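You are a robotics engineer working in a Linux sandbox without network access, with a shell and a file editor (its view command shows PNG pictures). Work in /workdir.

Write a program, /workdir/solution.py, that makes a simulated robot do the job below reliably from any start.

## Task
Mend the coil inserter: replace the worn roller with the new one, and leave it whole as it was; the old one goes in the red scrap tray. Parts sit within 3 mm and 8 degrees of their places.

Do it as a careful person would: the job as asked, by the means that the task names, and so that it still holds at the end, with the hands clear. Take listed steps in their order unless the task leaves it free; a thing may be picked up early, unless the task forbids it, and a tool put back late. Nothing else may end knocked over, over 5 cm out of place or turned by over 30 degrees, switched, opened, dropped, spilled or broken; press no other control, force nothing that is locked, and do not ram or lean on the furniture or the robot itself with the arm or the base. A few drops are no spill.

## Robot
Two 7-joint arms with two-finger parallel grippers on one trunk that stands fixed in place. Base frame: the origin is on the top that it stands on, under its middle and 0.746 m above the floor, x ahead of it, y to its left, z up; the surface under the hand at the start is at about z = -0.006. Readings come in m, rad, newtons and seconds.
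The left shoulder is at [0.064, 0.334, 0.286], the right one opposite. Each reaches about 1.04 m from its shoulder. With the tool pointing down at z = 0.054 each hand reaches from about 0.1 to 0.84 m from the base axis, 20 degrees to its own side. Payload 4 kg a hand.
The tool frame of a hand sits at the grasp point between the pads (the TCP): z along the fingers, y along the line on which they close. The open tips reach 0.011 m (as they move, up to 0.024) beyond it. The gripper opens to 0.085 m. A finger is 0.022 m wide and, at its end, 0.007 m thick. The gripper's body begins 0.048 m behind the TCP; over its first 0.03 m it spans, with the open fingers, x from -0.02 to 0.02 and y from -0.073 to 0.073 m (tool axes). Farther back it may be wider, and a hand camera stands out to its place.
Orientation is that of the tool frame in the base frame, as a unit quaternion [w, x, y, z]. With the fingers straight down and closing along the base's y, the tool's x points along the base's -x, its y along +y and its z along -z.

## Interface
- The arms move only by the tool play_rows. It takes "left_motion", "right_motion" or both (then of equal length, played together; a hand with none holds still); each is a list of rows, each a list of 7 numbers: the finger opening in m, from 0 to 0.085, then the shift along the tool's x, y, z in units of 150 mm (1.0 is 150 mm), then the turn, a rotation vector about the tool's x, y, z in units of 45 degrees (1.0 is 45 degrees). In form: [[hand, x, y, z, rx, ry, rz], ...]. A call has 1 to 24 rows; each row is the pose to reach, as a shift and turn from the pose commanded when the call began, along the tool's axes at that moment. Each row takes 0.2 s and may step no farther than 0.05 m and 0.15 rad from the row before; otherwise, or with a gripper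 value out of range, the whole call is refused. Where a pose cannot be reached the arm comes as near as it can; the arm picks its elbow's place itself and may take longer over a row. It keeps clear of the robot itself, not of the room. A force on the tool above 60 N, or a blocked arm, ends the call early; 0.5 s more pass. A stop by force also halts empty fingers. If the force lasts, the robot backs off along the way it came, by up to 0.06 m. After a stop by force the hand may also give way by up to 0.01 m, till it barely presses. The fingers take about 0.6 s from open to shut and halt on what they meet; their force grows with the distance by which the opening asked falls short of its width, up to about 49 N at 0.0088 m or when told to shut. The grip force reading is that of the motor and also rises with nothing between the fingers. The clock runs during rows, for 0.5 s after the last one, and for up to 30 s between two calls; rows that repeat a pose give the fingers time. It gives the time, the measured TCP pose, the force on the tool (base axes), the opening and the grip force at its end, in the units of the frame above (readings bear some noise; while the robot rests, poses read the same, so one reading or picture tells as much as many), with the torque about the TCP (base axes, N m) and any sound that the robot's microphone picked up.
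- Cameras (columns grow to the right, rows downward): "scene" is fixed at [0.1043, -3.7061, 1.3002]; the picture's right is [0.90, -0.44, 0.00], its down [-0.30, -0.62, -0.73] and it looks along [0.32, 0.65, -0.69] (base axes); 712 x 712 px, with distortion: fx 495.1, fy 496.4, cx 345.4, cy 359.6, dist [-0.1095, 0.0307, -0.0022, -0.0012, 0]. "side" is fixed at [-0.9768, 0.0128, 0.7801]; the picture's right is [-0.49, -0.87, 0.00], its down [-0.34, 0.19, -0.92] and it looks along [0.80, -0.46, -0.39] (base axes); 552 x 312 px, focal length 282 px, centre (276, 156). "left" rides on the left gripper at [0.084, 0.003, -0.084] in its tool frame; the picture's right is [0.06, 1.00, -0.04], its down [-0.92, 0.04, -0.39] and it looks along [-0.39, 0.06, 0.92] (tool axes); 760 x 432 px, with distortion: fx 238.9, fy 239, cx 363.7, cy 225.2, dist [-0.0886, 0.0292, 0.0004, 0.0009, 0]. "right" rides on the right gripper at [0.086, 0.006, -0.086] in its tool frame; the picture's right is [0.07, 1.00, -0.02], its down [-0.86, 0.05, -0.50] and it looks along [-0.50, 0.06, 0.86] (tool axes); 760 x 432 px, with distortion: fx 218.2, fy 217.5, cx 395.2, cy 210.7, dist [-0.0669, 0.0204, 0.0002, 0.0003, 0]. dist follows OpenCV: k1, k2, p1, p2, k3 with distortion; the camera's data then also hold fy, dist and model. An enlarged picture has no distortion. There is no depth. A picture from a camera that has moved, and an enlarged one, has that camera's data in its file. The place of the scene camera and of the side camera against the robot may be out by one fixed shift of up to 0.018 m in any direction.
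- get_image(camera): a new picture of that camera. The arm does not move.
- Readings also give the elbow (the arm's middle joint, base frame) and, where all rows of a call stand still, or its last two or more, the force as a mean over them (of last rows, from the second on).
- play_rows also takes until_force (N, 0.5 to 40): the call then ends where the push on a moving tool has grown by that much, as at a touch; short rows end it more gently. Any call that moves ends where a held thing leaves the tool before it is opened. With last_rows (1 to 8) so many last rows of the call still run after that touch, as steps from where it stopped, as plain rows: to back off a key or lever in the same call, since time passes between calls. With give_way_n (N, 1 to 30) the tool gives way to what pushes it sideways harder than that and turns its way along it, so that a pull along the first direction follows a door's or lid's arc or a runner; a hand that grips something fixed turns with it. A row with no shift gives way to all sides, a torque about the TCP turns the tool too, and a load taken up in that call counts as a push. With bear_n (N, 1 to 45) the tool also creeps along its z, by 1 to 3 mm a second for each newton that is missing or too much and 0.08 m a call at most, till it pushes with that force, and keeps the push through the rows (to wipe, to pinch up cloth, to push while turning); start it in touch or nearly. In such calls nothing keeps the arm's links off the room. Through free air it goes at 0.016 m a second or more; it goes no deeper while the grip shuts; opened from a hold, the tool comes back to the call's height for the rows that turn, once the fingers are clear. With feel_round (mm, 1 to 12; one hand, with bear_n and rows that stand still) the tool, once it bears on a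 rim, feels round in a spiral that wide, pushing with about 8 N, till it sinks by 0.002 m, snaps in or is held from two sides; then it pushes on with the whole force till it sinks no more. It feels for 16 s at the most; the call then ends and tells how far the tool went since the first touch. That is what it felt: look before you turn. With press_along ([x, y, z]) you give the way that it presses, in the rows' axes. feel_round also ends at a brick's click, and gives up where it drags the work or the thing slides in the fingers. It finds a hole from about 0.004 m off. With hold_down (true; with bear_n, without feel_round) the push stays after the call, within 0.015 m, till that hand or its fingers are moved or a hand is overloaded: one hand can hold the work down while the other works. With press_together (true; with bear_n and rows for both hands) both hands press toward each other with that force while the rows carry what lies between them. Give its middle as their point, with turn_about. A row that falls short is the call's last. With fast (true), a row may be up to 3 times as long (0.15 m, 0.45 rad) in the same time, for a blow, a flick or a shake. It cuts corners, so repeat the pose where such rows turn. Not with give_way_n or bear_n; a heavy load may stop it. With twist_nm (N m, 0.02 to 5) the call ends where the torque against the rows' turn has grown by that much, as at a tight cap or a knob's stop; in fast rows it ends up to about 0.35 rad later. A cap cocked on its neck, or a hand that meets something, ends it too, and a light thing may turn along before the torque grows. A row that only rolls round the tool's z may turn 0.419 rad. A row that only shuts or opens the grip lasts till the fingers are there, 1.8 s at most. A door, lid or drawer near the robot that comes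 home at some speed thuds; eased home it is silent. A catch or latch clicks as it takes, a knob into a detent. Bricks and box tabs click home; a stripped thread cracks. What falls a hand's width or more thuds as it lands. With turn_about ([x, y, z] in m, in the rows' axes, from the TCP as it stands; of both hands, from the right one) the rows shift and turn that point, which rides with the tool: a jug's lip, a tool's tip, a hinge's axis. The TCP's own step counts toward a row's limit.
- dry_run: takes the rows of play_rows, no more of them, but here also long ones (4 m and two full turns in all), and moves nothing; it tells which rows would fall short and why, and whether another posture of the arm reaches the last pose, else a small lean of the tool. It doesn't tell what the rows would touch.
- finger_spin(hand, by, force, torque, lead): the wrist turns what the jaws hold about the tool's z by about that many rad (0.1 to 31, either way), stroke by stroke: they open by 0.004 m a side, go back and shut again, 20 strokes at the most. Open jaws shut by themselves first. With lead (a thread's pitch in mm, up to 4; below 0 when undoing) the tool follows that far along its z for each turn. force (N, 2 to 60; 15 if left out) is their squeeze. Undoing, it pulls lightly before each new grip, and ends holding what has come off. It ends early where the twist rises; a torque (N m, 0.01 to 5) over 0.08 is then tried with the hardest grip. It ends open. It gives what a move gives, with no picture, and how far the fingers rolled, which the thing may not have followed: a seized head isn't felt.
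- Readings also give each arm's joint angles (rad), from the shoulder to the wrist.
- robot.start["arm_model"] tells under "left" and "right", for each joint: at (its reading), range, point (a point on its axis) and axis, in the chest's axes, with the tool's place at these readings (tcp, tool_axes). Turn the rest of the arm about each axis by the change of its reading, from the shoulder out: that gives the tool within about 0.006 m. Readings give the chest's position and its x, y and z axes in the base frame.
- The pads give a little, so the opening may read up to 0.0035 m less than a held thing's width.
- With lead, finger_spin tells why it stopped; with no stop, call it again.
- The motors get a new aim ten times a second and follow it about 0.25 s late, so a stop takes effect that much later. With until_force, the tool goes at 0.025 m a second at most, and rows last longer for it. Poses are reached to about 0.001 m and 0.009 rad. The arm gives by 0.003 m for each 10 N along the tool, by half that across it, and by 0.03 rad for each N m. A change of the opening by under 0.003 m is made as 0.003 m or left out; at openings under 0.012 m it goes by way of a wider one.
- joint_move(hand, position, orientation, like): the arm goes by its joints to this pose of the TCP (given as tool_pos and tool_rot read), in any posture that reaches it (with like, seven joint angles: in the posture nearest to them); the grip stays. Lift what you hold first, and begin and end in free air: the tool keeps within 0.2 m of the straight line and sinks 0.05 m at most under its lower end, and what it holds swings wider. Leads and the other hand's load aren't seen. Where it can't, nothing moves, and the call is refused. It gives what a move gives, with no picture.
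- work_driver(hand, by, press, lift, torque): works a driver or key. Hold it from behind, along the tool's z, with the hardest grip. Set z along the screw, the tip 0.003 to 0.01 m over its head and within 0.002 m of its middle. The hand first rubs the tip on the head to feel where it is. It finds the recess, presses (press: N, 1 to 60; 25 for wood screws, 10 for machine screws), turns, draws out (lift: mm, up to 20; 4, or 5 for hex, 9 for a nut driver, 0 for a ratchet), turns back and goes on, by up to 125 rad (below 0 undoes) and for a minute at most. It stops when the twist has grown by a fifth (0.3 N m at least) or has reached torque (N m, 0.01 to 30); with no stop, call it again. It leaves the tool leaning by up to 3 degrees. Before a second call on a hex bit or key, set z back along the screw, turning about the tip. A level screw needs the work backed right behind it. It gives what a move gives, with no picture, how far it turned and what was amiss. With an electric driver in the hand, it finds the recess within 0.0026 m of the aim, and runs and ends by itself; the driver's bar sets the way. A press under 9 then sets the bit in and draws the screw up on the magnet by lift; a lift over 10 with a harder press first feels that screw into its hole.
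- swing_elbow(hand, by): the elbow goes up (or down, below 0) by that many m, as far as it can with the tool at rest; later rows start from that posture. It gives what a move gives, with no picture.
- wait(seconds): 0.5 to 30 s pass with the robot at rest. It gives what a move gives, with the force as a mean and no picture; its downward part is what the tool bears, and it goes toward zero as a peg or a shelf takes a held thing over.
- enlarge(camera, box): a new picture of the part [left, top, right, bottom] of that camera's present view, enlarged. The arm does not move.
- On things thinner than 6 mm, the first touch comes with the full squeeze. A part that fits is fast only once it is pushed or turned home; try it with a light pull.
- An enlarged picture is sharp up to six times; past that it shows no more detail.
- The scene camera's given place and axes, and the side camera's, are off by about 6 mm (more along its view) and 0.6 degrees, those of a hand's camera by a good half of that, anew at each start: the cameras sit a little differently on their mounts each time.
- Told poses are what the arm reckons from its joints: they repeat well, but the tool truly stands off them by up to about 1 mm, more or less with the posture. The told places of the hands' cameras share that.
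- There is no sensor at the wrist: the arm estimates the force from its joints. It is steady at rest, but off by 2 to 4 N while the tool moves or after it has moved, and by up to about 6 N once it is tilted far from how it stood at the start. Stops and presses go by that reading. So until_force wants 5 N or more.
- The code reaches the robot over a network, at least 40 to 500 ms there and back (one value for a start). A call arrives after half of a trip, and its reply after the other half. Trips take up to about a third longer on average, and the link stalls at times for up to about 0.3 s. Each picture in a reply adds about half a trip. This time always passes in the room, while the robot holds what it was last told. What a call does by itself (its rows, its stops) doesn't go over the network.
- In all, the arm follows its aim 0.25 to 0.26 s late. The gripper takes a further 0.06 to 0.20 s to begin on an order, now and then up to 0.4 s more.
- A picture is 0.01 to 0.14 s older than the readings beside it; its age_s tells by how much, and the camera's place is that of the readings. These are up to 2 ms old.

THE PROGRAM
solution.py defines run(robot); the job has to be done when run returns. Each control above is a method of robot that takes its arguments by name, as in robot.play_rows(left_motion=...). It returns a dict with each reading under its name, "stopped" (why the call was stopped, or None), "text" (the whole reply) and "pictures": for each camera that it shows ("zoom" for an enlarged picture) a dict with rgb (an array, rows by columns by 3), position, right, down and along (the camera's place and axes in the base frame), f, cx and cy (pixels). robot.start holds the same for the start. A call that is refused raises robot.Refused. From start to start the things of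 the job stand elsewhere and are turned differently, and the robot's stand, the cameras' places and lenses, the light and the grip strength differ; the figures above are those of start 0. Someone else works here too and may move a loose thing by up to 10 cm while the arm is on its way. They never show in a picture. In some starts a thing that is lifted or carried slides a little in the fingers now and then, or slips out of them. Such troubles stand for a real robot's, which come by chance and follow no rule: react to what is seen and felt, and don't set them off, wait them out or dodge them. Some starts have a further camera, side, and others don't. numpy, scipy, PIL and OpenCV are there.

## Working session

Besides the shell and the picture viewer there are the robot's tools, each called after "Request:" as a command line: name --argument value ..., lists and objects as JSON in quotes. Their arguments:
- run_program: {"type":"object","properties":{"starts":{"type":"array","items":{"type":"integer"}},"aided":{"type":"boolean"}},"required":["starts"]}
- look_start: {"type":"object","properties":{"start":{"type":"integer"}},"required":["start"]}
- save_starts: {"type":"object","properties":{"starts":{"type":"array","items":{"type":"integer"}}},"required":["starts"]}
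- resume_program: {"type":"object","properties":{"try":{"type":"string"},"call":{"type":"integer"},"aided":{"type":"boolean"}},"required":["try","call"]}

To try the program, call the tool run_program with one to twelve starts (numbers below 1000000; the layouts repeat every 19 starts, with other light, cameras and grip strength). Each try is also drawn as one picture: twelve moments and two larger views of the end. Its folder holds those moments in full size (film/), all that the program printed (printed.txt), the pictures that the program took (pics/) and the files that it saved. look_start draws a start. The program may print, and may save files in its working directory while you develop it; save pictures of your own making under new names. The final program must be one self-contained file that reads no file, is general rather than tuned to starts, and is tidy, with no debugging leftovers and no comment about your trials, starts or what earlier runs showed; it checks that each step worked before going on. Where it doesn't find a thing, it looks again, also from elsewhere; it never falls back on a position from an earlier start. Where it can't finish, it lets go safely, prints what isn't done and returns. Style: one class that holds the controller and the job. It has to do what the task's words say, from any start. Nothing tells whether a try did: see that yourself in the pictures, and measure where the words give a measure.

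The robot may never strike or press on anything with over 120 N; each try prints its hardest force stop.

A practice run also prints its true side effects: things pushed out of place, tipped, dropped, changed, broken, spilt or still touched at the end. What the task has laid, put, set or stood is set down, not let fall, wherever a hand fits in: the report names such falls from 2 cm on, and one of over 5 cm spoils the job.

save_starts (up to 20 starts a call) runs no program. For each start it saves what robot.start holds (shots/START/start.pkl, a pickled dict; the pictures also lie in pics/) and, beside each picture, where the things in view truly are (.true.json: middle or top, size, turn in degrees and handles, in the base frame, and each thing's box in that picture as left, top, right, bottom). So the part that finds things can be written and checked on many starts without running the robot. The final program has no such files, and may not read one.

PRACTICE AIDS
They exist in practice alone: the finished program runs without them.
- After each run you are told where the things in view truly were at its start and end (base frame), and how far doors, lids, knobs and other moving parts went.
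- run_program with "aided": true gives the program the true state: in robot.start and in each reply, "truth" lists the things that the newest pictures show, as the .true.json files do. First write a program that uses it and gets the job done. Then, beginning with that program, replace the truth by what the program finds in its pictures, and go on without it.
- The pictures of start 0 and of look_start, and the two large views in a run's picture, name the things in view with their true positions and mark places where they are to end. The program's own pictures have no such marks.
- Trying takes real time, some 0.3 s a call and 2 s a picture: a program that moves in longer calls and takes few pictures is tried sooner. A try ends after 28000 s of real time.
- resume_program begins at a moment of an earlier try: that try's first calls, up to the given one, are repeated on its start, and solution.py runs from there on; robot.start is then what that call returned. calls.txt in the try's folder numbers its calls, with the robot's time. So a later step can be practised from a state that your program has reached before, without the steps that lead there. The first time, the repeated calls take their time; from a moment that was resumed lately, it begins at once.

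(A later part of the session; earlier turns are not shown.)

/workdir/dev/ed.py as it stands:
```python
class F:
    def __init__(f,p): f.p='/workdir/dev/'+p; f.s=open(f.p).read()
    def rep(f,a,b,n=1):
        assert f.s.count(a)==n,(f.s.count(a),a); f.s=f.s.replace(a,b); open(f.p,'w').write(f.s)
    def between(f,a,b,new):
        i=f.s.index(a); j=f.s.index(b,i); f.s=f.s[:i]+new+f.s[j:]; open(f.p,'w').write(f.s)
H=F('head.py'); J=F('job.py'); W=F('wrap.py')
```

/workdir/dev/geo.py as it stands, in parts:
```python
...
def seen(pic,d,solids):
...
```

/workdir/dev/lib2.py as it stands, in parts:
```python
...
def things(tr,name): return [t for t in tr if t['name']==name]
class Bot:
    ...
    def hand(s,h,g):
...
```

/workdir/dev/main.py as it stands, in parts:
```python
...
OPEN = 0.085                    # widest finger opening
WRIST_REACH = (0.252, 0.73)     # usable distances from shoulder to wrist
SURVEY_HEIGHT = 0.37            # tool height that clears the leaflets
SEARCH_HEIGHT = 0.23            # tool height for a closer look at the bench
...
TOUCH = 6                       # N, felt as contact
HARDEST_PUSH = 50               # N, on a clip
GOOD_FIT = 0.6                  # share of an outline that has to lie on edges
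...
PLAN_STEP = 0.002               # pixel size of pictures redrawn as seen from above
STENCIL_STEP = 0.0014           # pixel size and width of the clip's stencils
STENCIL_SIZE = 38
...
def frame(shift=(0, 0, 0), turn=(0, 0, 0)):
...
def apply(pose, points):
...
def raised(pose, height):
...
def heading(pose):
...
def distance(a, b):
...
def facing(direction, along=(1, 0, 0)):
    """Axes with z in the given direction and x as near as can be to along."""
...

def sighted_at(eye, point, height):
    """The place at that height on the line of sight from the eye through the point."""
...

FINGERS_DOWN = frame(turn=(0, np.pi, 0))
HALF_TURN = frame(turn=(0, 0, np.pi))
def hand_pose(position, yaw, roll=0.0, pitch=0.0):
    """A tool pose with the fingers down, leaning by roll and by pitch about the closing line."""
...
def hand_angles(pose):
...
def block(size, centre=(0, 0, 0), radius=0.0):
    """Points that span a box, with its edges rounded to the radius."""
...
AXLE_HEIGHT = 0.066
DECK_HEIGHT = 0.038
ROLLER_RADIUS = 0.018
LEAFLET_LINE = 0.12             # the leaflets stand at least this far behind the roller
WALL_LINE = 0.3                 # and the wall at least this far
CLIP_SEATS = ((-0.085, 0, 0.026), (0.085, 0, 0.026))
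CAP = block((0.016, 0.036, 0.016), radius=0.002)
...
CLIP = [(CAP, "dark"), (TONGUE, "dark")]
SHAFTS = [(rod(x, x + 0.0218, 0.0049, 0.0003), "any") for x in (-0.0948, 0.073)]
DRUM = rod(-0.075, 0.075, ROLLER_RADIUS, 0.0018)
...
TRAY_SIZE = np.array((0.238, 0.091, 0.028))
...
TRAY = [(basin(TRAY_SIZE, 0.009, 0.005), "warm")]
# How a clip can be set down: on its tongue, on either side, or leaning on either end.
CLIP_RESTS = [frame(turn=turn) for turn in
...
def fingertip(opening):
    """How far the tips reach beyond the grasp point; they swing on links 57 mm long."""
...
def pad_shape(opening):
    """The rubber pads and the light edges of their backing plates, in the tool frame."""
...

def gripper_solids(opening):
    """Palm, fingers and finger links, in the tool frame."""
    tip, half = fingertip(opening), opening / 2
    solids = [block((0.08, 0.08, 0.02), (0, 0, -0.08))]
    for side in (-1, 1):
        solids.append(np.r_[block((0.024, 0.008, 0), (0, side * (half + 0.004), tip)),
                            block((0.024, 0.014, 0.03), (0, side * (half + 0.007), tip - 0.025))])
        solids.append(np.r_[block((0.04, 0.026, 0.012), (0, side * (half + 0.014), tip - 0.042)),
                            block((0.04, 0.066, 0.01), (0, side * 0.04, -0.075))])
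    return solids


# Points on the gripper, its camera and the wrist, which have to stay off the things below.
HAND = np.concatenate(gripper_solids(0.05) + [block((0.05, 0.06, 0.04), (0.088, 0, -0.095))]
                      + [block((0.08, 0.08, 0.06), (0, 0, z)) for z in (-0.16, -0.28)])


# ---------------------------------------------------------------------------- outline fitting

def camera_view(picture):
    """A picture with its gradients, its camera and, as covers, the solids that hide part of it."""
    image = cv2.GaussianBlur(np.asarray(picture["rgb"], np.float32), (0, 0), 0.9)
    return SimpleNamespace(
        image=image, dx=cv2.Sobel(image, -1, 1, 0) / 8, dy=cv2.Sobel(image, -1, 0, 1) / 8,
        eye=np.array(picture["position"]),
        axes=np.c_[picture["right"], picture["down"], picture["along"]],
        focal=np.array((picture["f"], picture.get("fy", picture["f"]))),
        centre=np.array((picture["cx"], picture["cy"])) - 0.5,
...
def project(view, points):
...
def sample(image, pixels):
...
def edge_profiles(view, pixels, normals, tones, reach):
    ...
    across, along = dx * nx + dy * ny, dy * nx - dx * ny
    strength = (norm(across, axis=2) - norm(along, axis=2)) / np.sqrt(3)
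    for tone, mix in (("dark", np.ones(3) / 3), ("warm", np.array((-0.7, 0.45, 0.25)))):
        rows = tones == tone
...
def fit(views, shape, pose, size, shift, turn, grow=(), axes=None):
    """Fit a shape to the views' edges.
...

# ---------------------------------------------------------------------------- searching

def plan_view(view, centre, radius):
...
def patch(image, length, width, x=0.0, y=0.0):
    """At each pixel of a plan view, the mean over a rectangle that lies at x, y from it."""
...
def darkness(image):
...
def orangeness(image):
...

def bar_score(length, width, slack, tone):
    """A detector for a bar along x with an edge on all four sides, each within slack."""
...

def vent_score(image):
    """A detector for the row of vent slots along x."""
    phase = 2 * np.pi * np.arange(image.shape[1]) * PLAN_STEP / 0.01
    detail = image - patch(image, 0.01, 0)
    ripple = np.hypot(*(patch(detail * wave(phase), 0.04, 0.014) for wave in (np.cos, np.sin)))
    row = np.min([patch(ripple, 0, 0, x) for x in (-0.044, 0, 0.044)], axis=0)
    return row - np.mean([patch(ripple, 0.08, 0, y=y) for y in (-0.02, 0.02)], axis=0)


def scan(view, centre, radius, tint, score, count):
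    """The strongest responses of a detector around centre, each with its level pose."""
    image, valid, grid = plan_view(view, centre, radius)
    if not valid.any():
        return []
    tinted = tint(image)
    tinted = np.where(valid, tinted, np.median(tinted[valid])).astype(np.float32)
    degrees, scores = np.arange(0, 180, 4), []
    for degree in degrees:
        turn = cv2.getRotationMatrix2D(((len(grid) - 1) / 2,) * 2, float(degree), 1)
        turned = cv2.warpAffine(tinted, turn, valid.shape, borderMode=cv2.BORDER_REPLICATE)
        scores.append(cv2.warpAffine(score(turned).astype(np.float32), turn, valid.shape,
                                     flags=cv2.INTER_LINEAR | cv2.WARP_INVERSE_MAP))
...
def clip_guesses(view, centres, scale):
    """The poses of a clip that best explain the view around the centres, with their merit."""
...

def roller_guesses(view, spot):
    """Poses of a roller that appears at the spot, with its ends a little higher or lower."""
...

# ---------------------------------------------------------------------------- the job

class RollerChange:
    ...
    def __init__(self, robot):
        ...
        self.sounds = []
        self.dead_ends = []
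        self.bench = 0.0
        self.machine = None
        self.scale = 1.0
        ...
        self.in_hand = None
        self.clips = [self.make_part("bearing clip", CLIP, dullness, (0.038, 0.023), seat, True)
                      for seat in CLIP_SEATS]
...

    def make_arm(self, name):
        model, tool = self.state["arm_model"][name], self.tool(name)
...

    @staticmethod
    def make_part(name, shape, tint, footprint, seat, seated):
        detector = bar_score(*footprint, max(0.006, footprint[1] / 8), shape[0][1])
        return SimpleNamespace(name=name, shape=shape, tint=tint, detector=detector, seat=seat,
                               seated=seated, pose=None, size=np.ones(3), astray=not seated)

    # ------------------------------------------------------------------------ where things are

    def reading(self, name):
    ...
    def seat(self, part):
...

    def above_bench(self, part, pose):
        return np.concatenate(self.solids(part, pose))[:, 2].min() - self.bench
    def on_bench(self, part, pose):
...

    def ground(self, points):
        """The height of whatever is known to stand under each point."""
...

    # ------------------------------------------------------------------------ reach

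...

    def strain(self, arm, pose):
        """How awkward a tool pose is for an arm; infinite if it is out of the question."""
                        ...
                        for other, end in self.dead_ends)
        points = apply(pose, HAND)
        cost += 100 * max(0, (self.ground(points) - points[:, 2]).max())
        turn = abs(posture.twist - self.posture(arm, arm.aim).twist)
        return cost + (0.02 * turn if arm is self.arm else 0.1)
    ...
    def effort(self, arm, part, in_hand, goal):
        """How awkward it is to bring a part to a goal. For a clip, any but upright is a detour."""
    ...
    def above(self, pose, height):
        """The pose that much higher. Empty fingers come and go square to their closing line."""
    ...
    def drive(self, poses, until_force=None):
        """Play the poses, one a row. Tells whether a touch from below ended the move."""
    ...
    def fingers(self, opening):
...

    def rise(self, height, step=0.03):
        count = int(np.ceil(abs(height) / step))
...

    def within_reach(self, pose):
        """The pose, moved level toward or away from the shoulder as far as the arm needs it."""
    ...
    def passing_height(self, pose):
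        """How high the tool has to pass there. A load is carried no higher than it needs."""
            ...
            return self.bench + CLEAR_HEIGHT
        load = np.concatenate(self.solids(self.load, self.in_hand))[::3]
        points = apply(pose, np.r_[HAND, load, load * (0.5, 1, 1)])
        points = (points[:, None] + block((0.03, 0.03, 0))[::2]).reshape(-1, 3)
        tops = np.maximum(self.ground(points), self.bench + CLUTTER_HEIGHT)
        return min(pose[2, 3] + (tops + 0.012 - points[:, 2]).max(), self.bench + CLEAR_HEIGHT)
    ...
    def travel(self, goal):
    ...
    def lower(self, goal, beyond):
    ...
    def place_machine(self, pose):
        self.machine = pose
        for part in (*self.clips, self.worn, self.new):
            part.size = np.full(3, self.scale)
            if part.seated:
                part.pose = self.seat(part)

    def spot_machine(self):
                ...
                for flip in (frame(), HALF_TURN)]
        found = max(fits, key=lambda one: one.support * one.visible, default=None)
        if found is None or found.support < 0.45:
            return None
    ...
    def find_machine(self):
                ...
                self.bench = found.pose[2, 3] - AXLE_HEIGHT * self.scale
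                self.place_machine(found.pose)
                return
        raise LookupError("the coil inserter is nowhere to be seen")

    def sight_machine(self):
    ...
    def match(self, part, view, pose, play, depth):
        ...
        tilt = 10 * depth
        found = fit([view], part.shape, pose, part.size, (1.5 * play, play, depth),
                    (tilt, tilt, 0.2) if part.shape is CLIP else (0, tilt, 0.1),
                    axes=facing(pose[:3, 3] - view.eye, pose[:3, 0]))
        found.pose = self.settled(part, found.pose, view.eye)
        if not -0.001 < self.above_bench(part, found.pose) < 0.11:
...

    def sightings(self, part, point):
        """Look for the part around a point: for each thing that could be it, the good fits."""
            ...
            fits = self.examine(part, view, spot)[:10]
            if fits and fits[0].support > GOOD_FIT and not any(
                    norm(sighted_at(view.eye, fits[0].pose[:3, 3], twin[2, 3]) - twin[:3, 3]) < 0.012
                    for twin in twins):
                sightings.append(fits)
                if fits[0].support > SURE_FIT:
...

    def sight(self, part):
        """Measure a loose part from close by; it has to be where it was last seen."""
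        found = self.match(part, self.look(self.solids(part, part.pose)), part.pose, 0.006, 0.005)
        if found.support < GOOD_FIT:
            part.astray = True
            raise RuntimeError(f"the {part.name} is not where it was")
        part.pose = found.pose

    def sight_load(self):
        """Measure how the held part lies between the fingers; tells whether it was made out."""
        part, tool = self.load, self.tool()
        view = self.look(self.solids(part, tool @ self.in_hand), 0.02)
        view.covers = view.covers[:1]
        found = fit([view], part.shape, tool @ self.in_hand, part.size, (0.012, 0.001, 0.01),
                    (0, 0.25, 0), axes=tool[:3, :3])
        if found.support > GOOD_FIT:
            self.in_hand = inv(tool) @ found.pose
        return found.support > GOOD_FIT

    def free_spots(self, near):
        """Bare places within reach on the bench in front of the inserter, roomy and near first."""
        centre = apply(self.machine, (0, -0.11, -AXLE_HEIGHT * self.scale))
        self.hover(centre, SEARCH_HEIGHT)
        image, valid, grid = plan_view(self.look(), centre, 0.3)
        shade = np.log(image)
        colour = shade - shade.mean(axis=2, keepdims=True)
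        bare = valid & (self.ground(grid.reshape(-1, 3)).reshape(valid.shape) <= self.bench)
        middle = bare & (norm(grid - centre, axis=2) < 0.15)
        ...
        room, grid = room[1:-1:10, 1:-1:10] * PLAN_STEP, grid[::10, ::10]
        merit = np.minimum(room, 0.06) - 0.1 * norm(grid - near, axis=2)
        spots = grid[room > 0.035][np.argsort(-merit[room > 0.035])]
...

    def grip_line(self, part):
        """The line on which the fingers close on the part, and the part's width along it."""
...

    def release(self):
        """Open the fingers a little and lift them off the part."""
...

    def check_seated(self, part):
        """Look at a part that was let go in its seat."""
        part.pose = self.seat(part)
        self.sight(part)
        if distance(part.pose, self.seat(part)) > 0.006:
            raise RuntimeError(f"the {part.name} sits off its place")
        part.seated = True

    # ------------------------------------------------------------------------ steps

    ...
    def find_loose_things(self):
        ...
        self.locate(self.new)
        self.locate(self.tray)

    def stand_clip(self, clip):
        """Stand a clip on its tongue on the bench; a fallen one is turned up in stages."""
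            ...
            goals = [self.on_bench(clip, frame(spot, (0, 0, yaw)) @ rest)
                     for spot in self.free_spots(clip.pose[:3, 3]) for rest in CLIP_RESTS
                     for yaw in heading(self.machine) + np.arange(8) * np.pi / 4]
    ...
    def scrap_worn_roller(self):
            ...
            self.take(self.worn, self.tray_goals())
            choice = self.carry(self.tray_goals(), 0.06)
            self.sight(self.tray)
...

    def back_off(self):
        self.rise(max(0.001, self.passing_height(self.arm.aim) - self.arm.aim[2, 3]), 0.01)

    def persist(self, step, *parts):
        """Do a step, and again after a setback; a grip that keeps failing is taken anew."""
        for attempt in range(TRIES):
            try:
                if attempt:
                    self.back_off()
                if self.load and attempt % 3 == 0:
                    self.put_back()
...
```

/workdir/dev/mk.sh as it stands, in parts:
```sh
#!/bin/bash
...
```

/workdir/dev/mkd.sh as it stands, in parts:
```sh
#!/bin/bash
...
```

View /workdir/pics/v1.png

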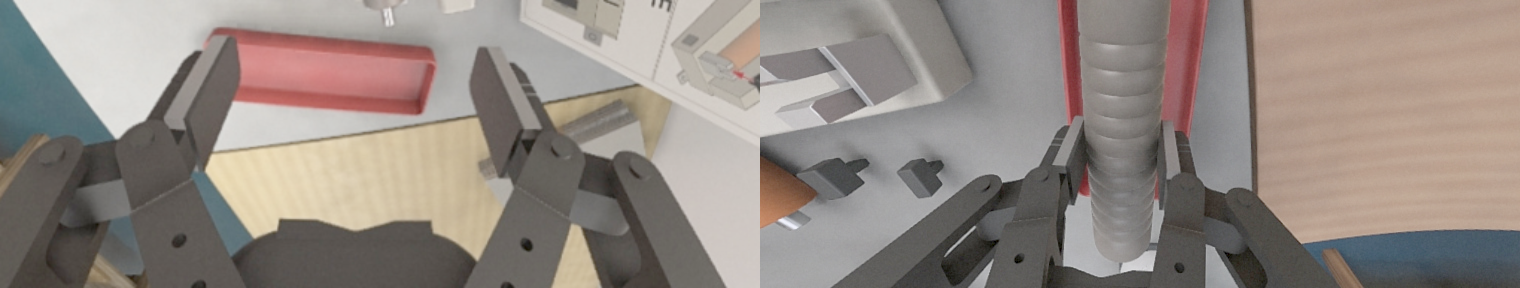

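```bash
cd /workdir; cat > dev/t11.py <<'E'
from off import *
import main
def mk(G):
    def edge_profiles(view, pixels, normals, tones, reach):
        line = pixels[:, None] + np.arange(-reach, reach + 1)[:, None] * normals[:, None]
        dx, dy = sample(view.dx, line), sample(view.dy, line)
        nx, ny = normals.T[:, :, None, None]
        across, along = dx * nx + dy * ny, dy * nx - dx * ny
        M=np.eye(3)*G+(1-G)/3
        strength = (norm(across@M, axis=2) - norm(along@M, axis=2)) / np.sqrt(3)
        for tone, mix in (("dark", np.ones(3) / 3), ("warm", np.array((-0.7, 0.45, 0.25)))):
            rows = tones == tone
            strength[rows] = across[rows] @ mix - np.abs(along[rows] @ mix)
        return np.maximum(strength, 0)
    return edge_profiles
for R in sorted(glob.glob('runs/01[01]*')):
    rec,views=load(R); done=set()
    for r in rec:
        w=r['where'].split('/')
        if 'roller' not in r['name'] or r['res']['support']<.5 or not ('sight_load' in w or 'sight' in w): continue
        t=[np.array(x['centre']) for x in r['truth'] if x['name']==r['name']]
        if not t or norm(t[0]-r['res']['pose'][:3,3])>.006 or (r['name'],w[-1]) in done or r['name'][0]=='n' and w[-1]!='sight_load': continue
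        done.add((r['name'],w[-1])); v=getview(R,r['views'][-1]); out=[]
        for G in (2.5,1.7,1):
            main.edge_profiles=mk(G); out.append('%.2f'%fit([v],r['shape'],r['pose'],r['size'],*r['args'],**r['kw']).support)
        for s in (-.06,-.04,-.022,.022,.04):
            f=fit([v],r['shape'],r['pose']@frame((s,0,0)),r['size'],*r['args'],**r['kw']); out.append('| %.2f*%.1f'%(f.support,f.visible))
        print(R[5:].ljust(12),r['name'][:4],w[-1].ljust(10),*out)
E
python3 dev/t11.py | sort -k2,4
```

```text
010_start3   new  sight_load 0.83 0.83 0.82 | 0.40*0.9 | 0.43*1.0 | 0.57*1.0 | 0.58*0.9 | 0.58*0.7
010_start0   new  sight_load 0.86 0.85 0.85 | 0.49*0.7 | 0.51*0.9 | 0.58*1.0 | 0.55*1.0 | 0.49*0.9
010_start3   worn match      0.77 0.78 0.73 | 0.48*0.7 | 0.54*0.9 | 0.51*1.0 | 0.53*0.9 | 0.57*0.8
010_start0   worn match      0.79 0.82 0.83 | 0.57*0.6 | 0.62*0.7 | 0.60*0.8 | 0.60*1.0 | 0.51*0.9
010_start3   worn sight_load 0.81 0.74 0.68 | 0.46*1.0 | 0.47*1.0 | 0.55*1.0 | 0.65*0.8 | 0.74*0.7
010_start0   worn sight_load 0.90 0.83 0.78 | 0.77*0.6 | 0.71*0.7 | 0.60*0.9 | 0.52*1.0 | 0.55*1.0
011_start14  new  sight_load 0.70 0.75 0.71 | 0.53*0.6 | 0.49*0.7 | 0.51*0.8 | 0.51*1.0 | 0.45*1.0
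010_start10  new  sight_load 0.86 0.86 0.86 | 0.37*1.0 | 0.55*1.0 | 0.58*1.0 | 0.57*1.0 | 0.51*0.9
010_start13  new  sight_load 0.91 0.91 0.91 | 0.39*0.9 | 0.46*0.9 | 0.58*1.0 | 0.55*1.0 | 0.59*0.8
010_start13  worn match      0.65 0.64 0.65 | 0.48*0.6 | 0.42*0.8 | 0.50*0.9 | 0.42*1.0 | 0.36*0.8
010_start10  worn match      0.70 0.70 0.69 | 0.39*0.7 | 0.45*0.8 | 0.46*0.9 | 0.50*1.0 | 0.50*0.9
011_start17  worn match      0.76 0.75 0.73 | 0.49*0.8 | 0.46*0.9 | 0.52*1.0 | 0.56*0.9 | 0.63*0.7
011_start17  worn sight_load 0.81 0.77 0.69 | 0.40*0.9 | 0.43*1.0 | 0.47*1.0 | 0.61*0.9 | 0.62*0.7
010_start10  worn sight_load 0.89 0.85 0.82 | 0.49*0.9 | 0.51*0.9 | 0.55*0.9 | 0.50*1.0 | 0.53*1.0
010_start13  worn sight_load 0.90 0.90 0.87 | 0.60*0.6 | 0.60*0.7 | 0.58*0.9 | 0.50*1.0 | 0.47*0.9
```

```bash
cd /workdir/dev; cat > /tmp/e.py <<'E'
from ed import *
H.rep('''STENCIL_STEP = 0.0014 ''','''CHART_STEP = 0.001              # cell size and width of the map of heights
CHART_SIZE = 1600
STENCIL_STEP = 0.0014 ''')
H.rep('''def sighted_at(''','''def square_frame(centre, along, upward):
    """The pose with x in the given direction and z as near as can be to upward."""
    pose = frame(centre)
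    pose[:3, :3] = facing(np.cross(along, np.cross(upward, along)), along)
    return pose


def sighted_at(''')
H.between('LEAFLET_LINE = 0.12','CLIP_SEATS','''WALL_LINE = 0.3                 # the wall stands at least this far behind the roller
BODY = [block((0.22, 0.11, DECK_HEIGHT), (0, 0.02, -0.047)),
        block((0.21, 0.029, 0.056), (0, 0.0595, 0))]
BEARINGS = [block((0.023, 0.036, 0.046), (x, 0, -0.005)) for x in (-0.0885, 0.0885)]
# The room to leave behind the inserter, for the leaning leaflets and for the wall.
BACKDROP = [block((3, 1, 0), (0, y + 0.5, top - AXLE_HEIGHT)) for y, top in
            ((0.13, 0.05), (0.145, 0.1), (0.16, 0.15), (0.18, 0.21), (0.2, 0.29), (WALL_LINE, 1))]
''')
H.rep('''# How a clip can be set down''','''TRAY_WALLS = [block(size, side * (TRAY_SIZE - size) / 2) for side in (-1, 1)
              for size in (TRAY_SIZE * (0.02, 1, 1), TRAY_SIZE * (1, 0.05, 1))]
# How a clip can be set down''')
H.between('def gripper_solids','# ---------------------------------------------------------------------------- outline','''def gripper_solids(opening):
    """Palm, fingers and finger links, in the tool frame."""
    tip, half = fingertip(opening), opening / 2
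    solids = [block((0.08, 0.08, 0.02), (0, 0, -0.08))]
    for side in (-1, 1):
        solids.append(np.concatenate(
            [block((0.024, thick, 0), (0, side * (half + thick / 2), tip - back))
             for back, thick in ((0, 0.008), (0.012, 0.009), (0.022, 0.013), (0.04, 0.016))]))
        solids.append(np.r_[block((0.04, 0.026, 0.012), (0, side * (half + 0.014), tip - 0.042)),
                            block((0.04, 0.066, 0.01), (0, side * 0.04, -0.075))])
    return solids


@functools.cache
def hand_points(opening):
    """Points on the gripper, its camera and the wrist, which have to stay off the things below."""
    gripper = np.concatenate(gripper_solids(opening))
    solids = [gripper, gripper * (0, 1, 1), block((0.05, 0.06, 0.04), (0.088, 0, -0.095))]
    solids += [block((0.08, 0.08, 0.06), (0, 0, z)) for z in (-0.16, -0.28)]
    return np.unique(np.concatenate(solids), axis=0)


def chart_cells(points):
    return np.round(points[:, :2] / CHART_STEP + CHART_SIZE / 2).astype(np.int32)


''')
H.rep('''    strength = (norm(across, axis=2) - norm(along, axis=2)) / np.sqrt(3)
''','''    vivid = 2 * np.eye(3) - 1 / 3
    strength = (norm(across @ vivid, axis=2) - norm(along @ vivid, axis=2)) / np.sqrt(3)
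''')
H.rep('''# ---------------------------------------------------------------------------- searching
''','''def fullest(fits):
    """The fit that has most of its outline on edges."""
    return max(fits, key=lambda one: one.support * one.visible, default=None)


# ---------------------------------------------------------------------------- searching
''')
H.between('def vent_score','def scan','''def vent_score(image):
    """A detector for the row of vent slots along x."""
    phase = 2 * np.pi * np.arange(image.shape[1]) * PLAN_STEP / 0.01
    detail = image - patch(image, 0.01, 0)
    ripple = np.hypot(*(patch(detail * wave(phase), 0.04, 0.014) for wave in (np.cos, np.sin)))
    row = np.min([patch(ripple, 0, 0, x) for x in (-0.044, 0, 0.044)], axis=0)
    return row - np.mean([patch(ripple, 0.08, 0, y=y) for y in (-0.02, 0.02)], axis=0)


def groove_score(image):
    """A detector for a row of grooves along x, 10 mm apart."""
    phase = 2 * np.pi * np.arange(image.shape[1]) * PLAN_STEP / 0.01
    detail = image - patch(image, 0.01, 0)
    detail /= patch(np.abs(detail), 0.01, 0) + 0.005
    ripple = np.hypot(*(patch(detail * wave(phase), 0.04, 0.014) for wave in (np.cos, np.sin)))
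    row = np.min([patch(ripple, 0, 0, x) for x in (-0.04, 0, 0.04)], axis=0)
    middle, *sides = (patch(ripple, 0.08, 0, y=y) for y in (0, -0.03, 0.03))
    return row + middle - np.mean(sides, axis=0)


''')
H.between('def roller_guesses','# ---------------------------------------------------------------------------- the job','''def roller_guesses(view, centres, along):
    """Poses of a roller that appears at the centres in that direction, level or tilted."""
    return [square_frame(centre, along, view.eye - centre) @ frame(turn=(0, tilt, 0))
            for centre in centres for tilt in (0, -0.3, 0.3, -0.6, 0.6)]


def drum_colours(view, pose, size):
    """The side of a roller's drum that faces the camera, with a row for each millimetre."""
    pose = square_frame(pose[:3, 3], pose[:3, 0], view.eye - pose[:3, 3])
    around, along = np.meshgrid(np.linspace(-0.6, 0.6, 15), np.arange(-65, 65) / 1000)
    points = np.dstack((along, ROLLER_RADIUS * np.sin(around), ROLLER_RADIUS * np.cos(around)))
    pixels = project(view, apply(pose, points.reshape(-1, 3) * size))
    return sample(view.image, pixels.reshape(*along.shape, 2)) + 4


def grooved(colours):
    """How plainly a drum shows the worn roller's grooves, from 0 to 1."""
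    profile = darkness(colours).mean(axis=1)
    ripples = np.fft.rfft((profile - uniform_filter1d(profile, 10))[10:-10].reshape(-1, 10))[:, 1]
    return abs(np.mean(ripples / (np.abs(ripples) + 0.005)))


def orange(colours):
    """How much of a drum has the new roller's colour, from 0 to 1."""
    return np.mean(orangeness(colours) > 0.12)


''')

J.rep('''        self.dead_ends = []
''','''        self.dead_ends = []
        self.bumps = []
''')
J.between('        self.clips = [self.make_part','    def make_arm','''        self.clips = [self.make_part("bearing clip", CLIP, seat, True, dullness,
                                     bar_score(0.038, 0.023, 0.006)) for seat in CLIP_SEATS]
        self.worn = self.make_part("worn roller", [(DRUM, "any")] + SHAFTS, (0, 0, 0), True,
                                   darkness, groove_score, grooved)
        self.new = self.make_part("new roller", [(DRUM, "warm")] + SHAFTS, (0, 0, 0), False,
                                  orangeness, bar_score(0.155, 0.038, 0.006), orange)
        self.tray = self.make_part("scrap tray", TRAY, None, False, redness,
                                   bar_score(0.245, 0.095, 0.012))
        self.parts = (*self.clips, self.worn, self.new)
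        self.heights = np.zeros((CHART_SIZE, CHART_SIZE), np.float32)
        self.chart()

''')
J.between('    def make_part','    # ------------------------------------------------------------------------ where','''    def make_part(name, shape, seat, seated, tint, detector, drum=None):
        return SimpleNamespace(name=name, shape=shape, seat=seat, seated=seated, astray=not seated,
                               tint=tint, detector=detector, drum=drum, pose=None, size=np.ones(3))

''')
H.between('def bar_score','def vent_score','''def bar_score(length, width, slack):
    """A detector for a bar along x with an edge on all four sides, each within slack."""
    band = 2 * round(slack / PLAN_STEP) + 1

    def score(image):
        dy, dx = np.gradient(image)
        unit, edges = np.hypot(dx, dy) + 0.02, []
        for side in (-1, 1):
            flank = patch((-side * dy - np.abs(dx) / 2) / unit, 0.7 * length, 0, y=side * width / 2)
            end = patch((-side * dx - np.abs(dy) / 2) / unit, 0, 0.6 * width, x=side * length / 2)
            edges += [cv2.dilate(flank, np.ones((band, 1))), cv2.dilate(end, np.ones((1, band)))]
        return np.mean(edges, axis=0) + np.minimum(edges[0], edges[2])
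    return score


''')
J.rep('''    def above_bench(self''','''    @staticmethod
    def slides(part, pose):
        """The pose and, for a roller, others along its axis that look much the same."""
        shifts = (0, -0.018, 0.018, -0.036, 0.036, -0.054, 0.054) if part.drum else (0,)
        return [pose @ frame((shift, 0, 0)) for shift in shifts]

    def above_bench(self''')
J.between('    def ground(self','    # ------------------------------------------------------------------------ reach','''    def in_machine(self, part, pose):
        """Whether the part would reach into the inserter's body at that pose."""
        core = np.linspace(0, 0.6 * part.shape[0][0][::5] * part.size, 3).reshape(-1, 3)
        core = apply(inv(self.machine) @ pose, core) / self.scale
        return any(((core > box.min(0)) & (core < box.max(0))).all(1).any() for box in BODY)

    def chart(self, handled=None):
        """Map how high the known things stand, all but the part that is being handled."""
        solids = [block((0.11, 0.11, 0), (*foot[:2], 0.3))
                  for foot in [np.zeros(2)] + [arm.shoulder for arm in self.arms]] + self.bumps
        if self.machine is not None:
            solids += [apply(self.machine, solid) for solid in BACKDROP]
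            solids += [apply(self.machine, solid * self.scale) for solid in BODY + BEARINGS]
            solids += [solid for part in self.parts if part is not handled and not part.astray
                       for solid in self.solids(part, part.pose)]
        if not self.tray.astray:
            solids += [apply(self.tray.pose, wall * self.tray.size) for wall in TRAY_WALLS]
        self.heights[:] = self.bench
        for solid in sorted(solids, key=lambda points: points[:, 2].max()):
            cv2.fillConvexPoly(self.heights, cv2.convexHull(chart_cells(solid)), solid[:, 2].max())

    def ground(self, points):
        """The charted height under each point."""
        columns, rows = np.clip(chart_cells(points), 0, CHART_SIZE - 1).T
        return self.heights[rows, columns]

    def intrusion(self, pose, opening=0.045):
        """How deep the hand would reach into the charted things."""
        points = apply(pose, hand_points(opening))
        return max(0, (self.ground(points) - points[:, 2]).max())

''')
J.rep('''        points = apply(pose, HAND)
        cost += 100 * max(0, (self.ground(points) - points[:, 2]).max())
''','''        cost += 100 * self.intrusion(pose, opening)
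''')
J.rep("def strain(self, arm, pose):","def strain(self, arm, pose, opening=0.045):")
J.rep("def intrusion(self, pose, opening=0.045):","def intrusion(self, pose, opening):")
J.between("        load = np.concatenate(self.solids(self.load, self.in_hand))[::3]","        tops = np.maximum",'''        load = np.concatenate(self.solids(self.load, frame()))[::3]
        load = load * np.c_[np.resize((1, 0.8, 1, 0.6, 1, 0.4, 0.2), len(load)), np.ones((len(load), 2))]
        points = apply(pose, np.r_[hand_points(0.04), apply(self.in_hand, load)])
        around = list(itertools.product((-0.014, 0, 0.014), (-0.014, 0, 0.014), (0,)))
        points = (points[:, None] + around).reshape(-1, 3)
''')
J.rep('''            if part.seated:
                part.pose = self.seat(part)
''','''            if part.seated:
                part.pose = self.seat(part)
''')
J.rep("for part in (*self.clips, self.worn, self.new):\n            part.size","for part in self.parts:\n            part.size")
J.rep('''                self.place_machine(found.pose)
                return
''','''                self.place_machine(found.pose)
                self.chart()
                return
''')
J.rep('''        found = max(fits, key=lambda one: one.support * one.visible, default=None)
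''','''        found = fullest(fits)
''')
J.between("        found.pose = self.settled(part, found.pose, view.eye)","    def sightings",'''        if part.drum:
            likeness = part.drum(drum_colours(view, found.pose, part.size))
            found.support = np.sqrt(found.support * likeness)
        found.pose = self.settled(part, found.pose, view.eye)
        if self.in_machine(part, found.pose) or not -0.001 < self.above_bench(part, found.pose) < 0.11:
            found.support = 0.0
        return found

    def on_sight_line(self, view, spot, heights):
        return [sighted_at(view.eye, spot[:3, 3], self.bench + height) for height in heights]

    def leads(self, part, view, centre):
        """Poses at which the view suggests the part, the likeliest first."""
        radius = view.eye[2] - self.bench
        heights = (0.025, 0.065, 0.1) if part.drum else (0.016,)
        spots = [(score, spot) for height in heights for score, spot in
                 scan(view, (*centre[:2], self.bench + height), radius, part.tint, part.detector, 24)
                 if apply(inv(self.machine), spot[:3, 3])[1] < WALL_LINE - 0.07]
        if part.shape is CLIP:
            spots = [clip_guesses(view, self.on_sight_line(view, spot, (0.012, 0.06)), self.scale)[0]
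                     for _, spot in spots]
        leads = []
        for _, spot in sorted(spots, key=lambda lead: -lead[0]):
            if not any(in_line(view.eye, spot, lead) for lead in leads):
                leads.append(spot)
        return leads[:5]

    def examine(self, part, view, spot):
        """Fits of the part to what the view shows at a spot, the best first."""
        if part.shape is CLIP:
            centres = self.on_sight_line(view, spot, (0.01, 0.025, 0.05, 0.075, 0.1))
            fits = [self.match(part, view, pose, 0.002, 0.016)
                    for _, pose in clip_guesses(view, centres, self.scale)]
        elif part.drum:
            centres = self.on_sight_line(view, spot, (0.025, 0.055, 0.085))
            fits = [self.match(part, view, pose, 0.012, 0.02)
                    for pose in roller_guesses(view, centres, spot[:3, 0])]
        else:
            fits = [self.match(part, view, self.on_bench(part, spot), 0.012, 0)]
        return sorted((one for one in fits if one.visible > 0.5), key=lambda one: -one.support)

''')
H.rep('''FINGERS_DOWN = ''','''def in_line(eye, pose, other):
    """Whether two poses appear at the same place from the eye."""
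    return norm(sighted_at(eye, pose[:3, 3], other[2, 3]) - other[:3, 3]) < 0.012


FINGERS_DOWN = ''')
J.rep('''            if fits and fits[0].support > GOOD_FIT and not any(
                    norm(sighted_at(view.eye, fits[0].pose[:3, 3], twin[2, 3]) - twin[:3, 3]) < 0.012
                    for twin in twins):
''','''            if fits and fits[0].support > GOOD_FIT \\
                    and not any(in_line(view.eye, fits[0].pose, twin) for twin in twins):
''')
J.between("    def sight(self","    def free_spots",'''    def sight(self, part):
        """Measure a part from close by; it has to be where it was last seen."""
        view = self.look(self.solids(part, part.pose))
        found = fullest(self.match(part, view, pose, 0.006, 0.005)
                        for pose in self.slides(part, part.pose))
        if found.support < GOOD_FIT:
            part.astray, part.seated = True, False
            raise RuntimeError(f"the {part.name} is not where it was")
        part.pose = found.pose

    def sight_load(self):
        """Measure how the held part lies between the fingers; tells whether it was made out."""
        part, tool = self.load, self.tool()
        view = self.look(self.solids(part, tool @ self.in_hand), 0.02)
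        view.covers = view.covers[:1]
        found = fullest(fit([view], part.shape, pose, part.size, (0.012, 0.001, 0.01), (0, 0.25, 0),
                            axes=tool[:3, :3]) for pose in self.slides(part, tool @ self.in_hand))
        if found.support > GOOD_FIT:
            self.in_hand = inv(tool) @ found.pose
        return found.support > GOOD_FIT

''')
J.rep('''        found = fit([view], part.shape, pose, part.size, (1.5 * play, play, depth),''','''        shape = part.shape[:1] if part.seated else part.shape
        found = fit([view], shape, pose, part.size, (1.5 * play, play, depth),''')
J.rep('''    def free_spots(self, near):''','''    def free_spots(self, clip):''')
J.rep('''        self.hover(centre, SEARCH_HEIGHT)
        image''','''        self.chart(clip)
        self.hover(centre, SEARCH_HEIGHT)
        image''')
J.rep("reshape(valid.shape) <= self.bench)","reshape(valid.shape) < self.bench + 0.001)")
J.rep("norm(grid - near, axis=2)","norm(grid - clip.pose[:3, 3], axis=2)")
J.rep("self.free_spots(clip.pose[:3, 3])","self.free_spots(clip)")
J.between("    def grip_line(self","    def release(self",'''    def grip_lines(self, part):
        """The lines on which the fingers can close on the part, each with its width there."""
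        if part.shape is CLIP:
            return [(part.pose[:3, axis], np.ptp(CAP[:, axis]) * self.scale) for axis in (0, 1)]
        level = square_frame(part.pose[:3, 3], part.pose[:3, 0], (0, 0, 1))
        return [((level @ frame(turn=(roll, 0, 0)))[:3, 1], 2 * ROLLER_RADIUS * self.scale)
                for roll in np.radians(range(-36, 37, 12))]

    def place_fingers(self, part, pose, width):
        """Where a hand, turned as in the pose, has most room on the part; also its drawback."""
        pose = pose @ frame((0, 0, (0.008 if part.drum else 0.0045) - fingertip(width)))
        pads = np.concatenate([solid for solid, _ in pad_shape(width + FINGER_PLAY)])
        floor = self.bench + self.above_bench(part, part.pose)
        short = max(0, floor + 0.003 - apply(pose, pads)[:, 2].min()) / -pose[2, 2]
        options = []
        for along, aside, back in itertools.product(
                (0, -0.02, 0.02, -0.04, 0.04) if part.drum else (0,), (0, -0.005, 0.005),
                (0, 0.004) if part.drum else (0,)):
            grasp = frame(along * part.pose[:3, 0]) @ pose @ frame((0, aside, -max(short, back)))
            drawback = 6 * abs(along) + 30 * abs(aside) + 50 * back + 0.6 * (width < 0.02)
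            options.append((drawback + 100 * self.intrusion(grasp, width + FINGER_PLAY),
                            drawback, grasp))
        return min(options, key=lambda option: option[0])[1:]

    def grasps(self, part):
        """Ways to take the part by two opposite sides: cost, arm, tool pose and width."""
        for (line, width), side, pitch in itertools.product(
                self.grip_lines(part), (1, -1), np.radians(range(-64, 65, 8))):
            x, y, z = side * line
            pose = hand_pose(part.pose[:3, 3], np.arctan2(-x, y), np.arctan2(z, np.hypot(x, y)), pitch)
            if pose[2, 2] < -0.4 and not (part.drum and abs(pose[:3, 2] @ part.pose[:3, 0]) > 0.43):
                drawback, grasp = self.place_fingers(part, pose, width)
                for arm in self.arms:
                    yield drawback + self.strain(arm, grasp, width + FINGER_PLAY), arm, grasp, width

    def plan_grasp(self, part, goals):
        """The arm, grasp and width with which the part is easiest to bring to one of the goals."""
        self.chart(part)
        least, best = np.inf, None
        for cost, arm, grasp, width in sorted(self.grasps(part), key=lambda option: option[0]):
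            if cost >= least:
                break
            in_hand = inv(grasp) @ part.pose
            cost += min((self.effort(arm, part, in_hand, goal) for goal in goals), default=np.inf)
            if cost < least:
                least, best = cost, (arm, grasp, width)
        if best is None:
            raise RuntimeError(f"the {part.name} is out of reach")
        return best

    def drag_clear(self, part):
        """Put the fingertips on top of a part that is hemmed in, and drag it to the free side."""
        points = np.linspace(part.pose[:3, 3], self.solids(part, part.pose)[0], 4).reshape(-1, 3)
        shifts = [0.025 * np.array((np.cos(way), np.sin(way), 0))
                  for way in heading(self.machine) + np.arange(8) * np.pi / 4]
        shift = min(shifts, key=lambda one: sum(self.ground(points + share * one).sum()
                                                for share in (0.5, 1, 1.5)))
        opening = 0.016 if part.drum else 0.0
        top = part.pose[2, 3] + ROLLER_RADIUS if part.drum else points[:, 2].max()
        pose = hand_pose((*part.pose[:2, 3], top + fingertip(opening)), hand_angles(self.arm.aim)[0])
        self.arm.opening = opening
        self.travel(raised(pose, 0.02))
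        self.lower(pose, 0.01)
        part.astray = True
        self.drive([frame(shift * k / 6) @ self.arm.aim for k in range(1, 7)])

    def take(self, part, goals):
        """Pick the part up so that it can go to one of the goals, unless it is in the hand."""
        if self.load:
            return
        arm, grasp, width = self.plan_grasp(part, goals)
        in_hand = inv(grasp) @ part.pose
        self.switch_to(arm)
        arm.opening = width + FINGER_PLAY
        self.travel(self.above(grasp, 0.08))
        if part.seated:
            self.sight_machine()
        else:
            self.sight(part)
            if self.intrusion(grasp, arm.opening) > 0.005:
                self.drag_clear(part)
                raise RuntimeError(f"the fingers had no room at the {part.name}")
        self.close_on(part, part.pose @ inv(in_hand), width)
        lowest = self.tool()[2, 3]
        if part.seated:
            self.rise(0.036, 0.004)
        else:
            self.rise(0.024, 0.005, LIFT)
        if self.tool()[2, 3] < lowest + 0.015:
            raise RuntimeError(f"the {part.name} doesn't come free")
        part.seated = False
        self.bumps.clear()

    def close_on(self, part, grasp, width):
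        """Lower the fingers round the part, shut them and make sure of what they hold."""
        self.travel(self.above(grasp, 0.035))
        if self.lower(grasp, 0) > 0.003:
            tips = [solid[:8] for solid in gripper_solids(width + FINGER_PLAY)[1::2]]
            self.bumps += [apply(self.tool(), tip) for tip in tips]
            raise RuntimeError(f"something is in the way of the {part.name}")
        self.fingers(0)
        self.load, self.in_hand = part, inv(grasp) @ part.pose
        self.in_hand[1, 3] = 0
        if not (-0.0045 < self.reading("gripper_width") - width < 0.003
                and (part.seated or self.sight_load())):
            self.load = None
            self.fingers(width + FINGER_PLAY)
            raise RuntimeError(f"the fingers missed the {part.name}")

''')
H.rep('''HARDEST_PUSH = ''','''LIFT = 20                       # N, the hardest pull on a loose part
HARDEST_PUSH = ''')
H.rep('''WRIST_REACH = ''','''FINGER_PLAY = 0.016             # by how much the fingers open wider than what they take
WRIST_REACH = ''')
J.between("    def rise(self","    def within_reach",'''    def rise(self, height, step=0.03, until_force=None):
        heights = np.linspace(0, height, int(np.ceil(abs(height) / step)) + 1)[1:]
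        return self.drive([self.above(self.arm.aim, one) for one in heights], until_force)

''')
J.between("    def check_seated","    # ------------------------------------------------------------------------ steps",'''    def check_seated(self, part):
        """Look at a part that was let go in its seat."""
        part.pose, part.seated = self.seat(part), True
        self.sight(part)
        if distance(part.pose, self.seat(part)) > 0.006:
            raise RuntimeError(f"the {part.name} sits off its place")

''')
J.rep('''        self.locate(self.tray)
        self.locate(self.worn)
''','''        self.tray.astray |= self.worn.astray
        self.locate(self.worn)
        self.locate(self.tray)
''')
J.rep("self.carry(self.tray_goals(), 0.06)","self.carry(self.tray_goals(), 0.04)")
J.between("    def back_off","    def persist",'''    def back_off(self):
        """Lift the hand after a setback. A load that is caught on something is left there."""
        self.arm.aim = self.tool()
        height = max(0.001, self.passing_height(self.arm.aim) - self.arm.aim[2, 3])
        if not self.load:
            self.rise(height, 0.01)
        elif self.rise(height, 0.005, LIFT):
            self.release()

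''')
E
PYTHONPATH=. python3 /tmp/e.py; ./mkd.sh "w=2,n=2" 0; cd ..; cat > dev/t12.py <<'E'
from off import *
import main
# examine on recorded zoomed search pictures of the worn roller
for R in sorted(glob.glob('runs/011*')):
    rec,views=load(R); done=set(); out=[]
    for r in rec:
        n=r['views'][0]['n']
        if r['name']!='worn roller' or 'examine' not in r['where'] or n in done: continue
        done.add(n); d=views[n]; j=mkjob(d); j.worn.seated=False; v=getview(R,d['view'])
        t0=time.time(); f=j.examine(j.worn,v,r['pose']); t=[np.array(x['centre']) for x in r['truth'] if x['name']=='worn roller']
        if not f: continue
        e=1e3*norm(f[0].pose[:3,3]-t[0]) if t else 999; e0=1e3*norm(sighted_at(v.eye,r['pose'][:3,3],t[0][2])-t[0]) if t else 999
        out.append('%d:%.2f'%(n,f[0].support)+('(g%.2f e%.0f from %.0f)'%(grooved(drum_colours(v,f[0].pose,j.worn.size)),e,e0) if min(e,e0)<40 else ''))
    print(R,*out,'%.1fs'%(time.time()-t0))
E
python3 dev/t12.py
```

```text
runs/011_start14 27:0.00 28:0.00 29:0.00 30:0.00 31:0.41 35:0.43 36:0.38 37:0.40 38:0.40 39:0.37 0.7s
runs/011_start16 25:0.46 29:0.43 30:0.43 31:0.42 32:0.40 33:0.00 39:0.36 40:0.30 41:0.00 42:0.00 43:0.00 0.8s
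runs/011_start17 23:0.30 24:0.90(g0.96 e2 from 6) 25:0.52 26:0.89(g0.96 e2 from 6) 27:0.37 34:0.84(g0.90 e4 from 2) 35:0.40 36:0.47 37:0.55 38:0.60 0.6s
runs/011_start18 23:0.00 24:0.00 25:0.48 29:0.47 0.8s
runs/011_start2 23:0.00 24:0.00 25:0.00 26:0.00 27:0.00 0.7s
runs/011_start5 27:0.00 28:0.25 29:0.00 30:0.37 31:0.43 34:0.41 39:0.00 40:0.00 41:0.00 42:0.00 43:0.00 47:0.00 48:0.00 49:0.00 50:0.00 51:0.00 58:0.26 59:0.40 0.7s
```

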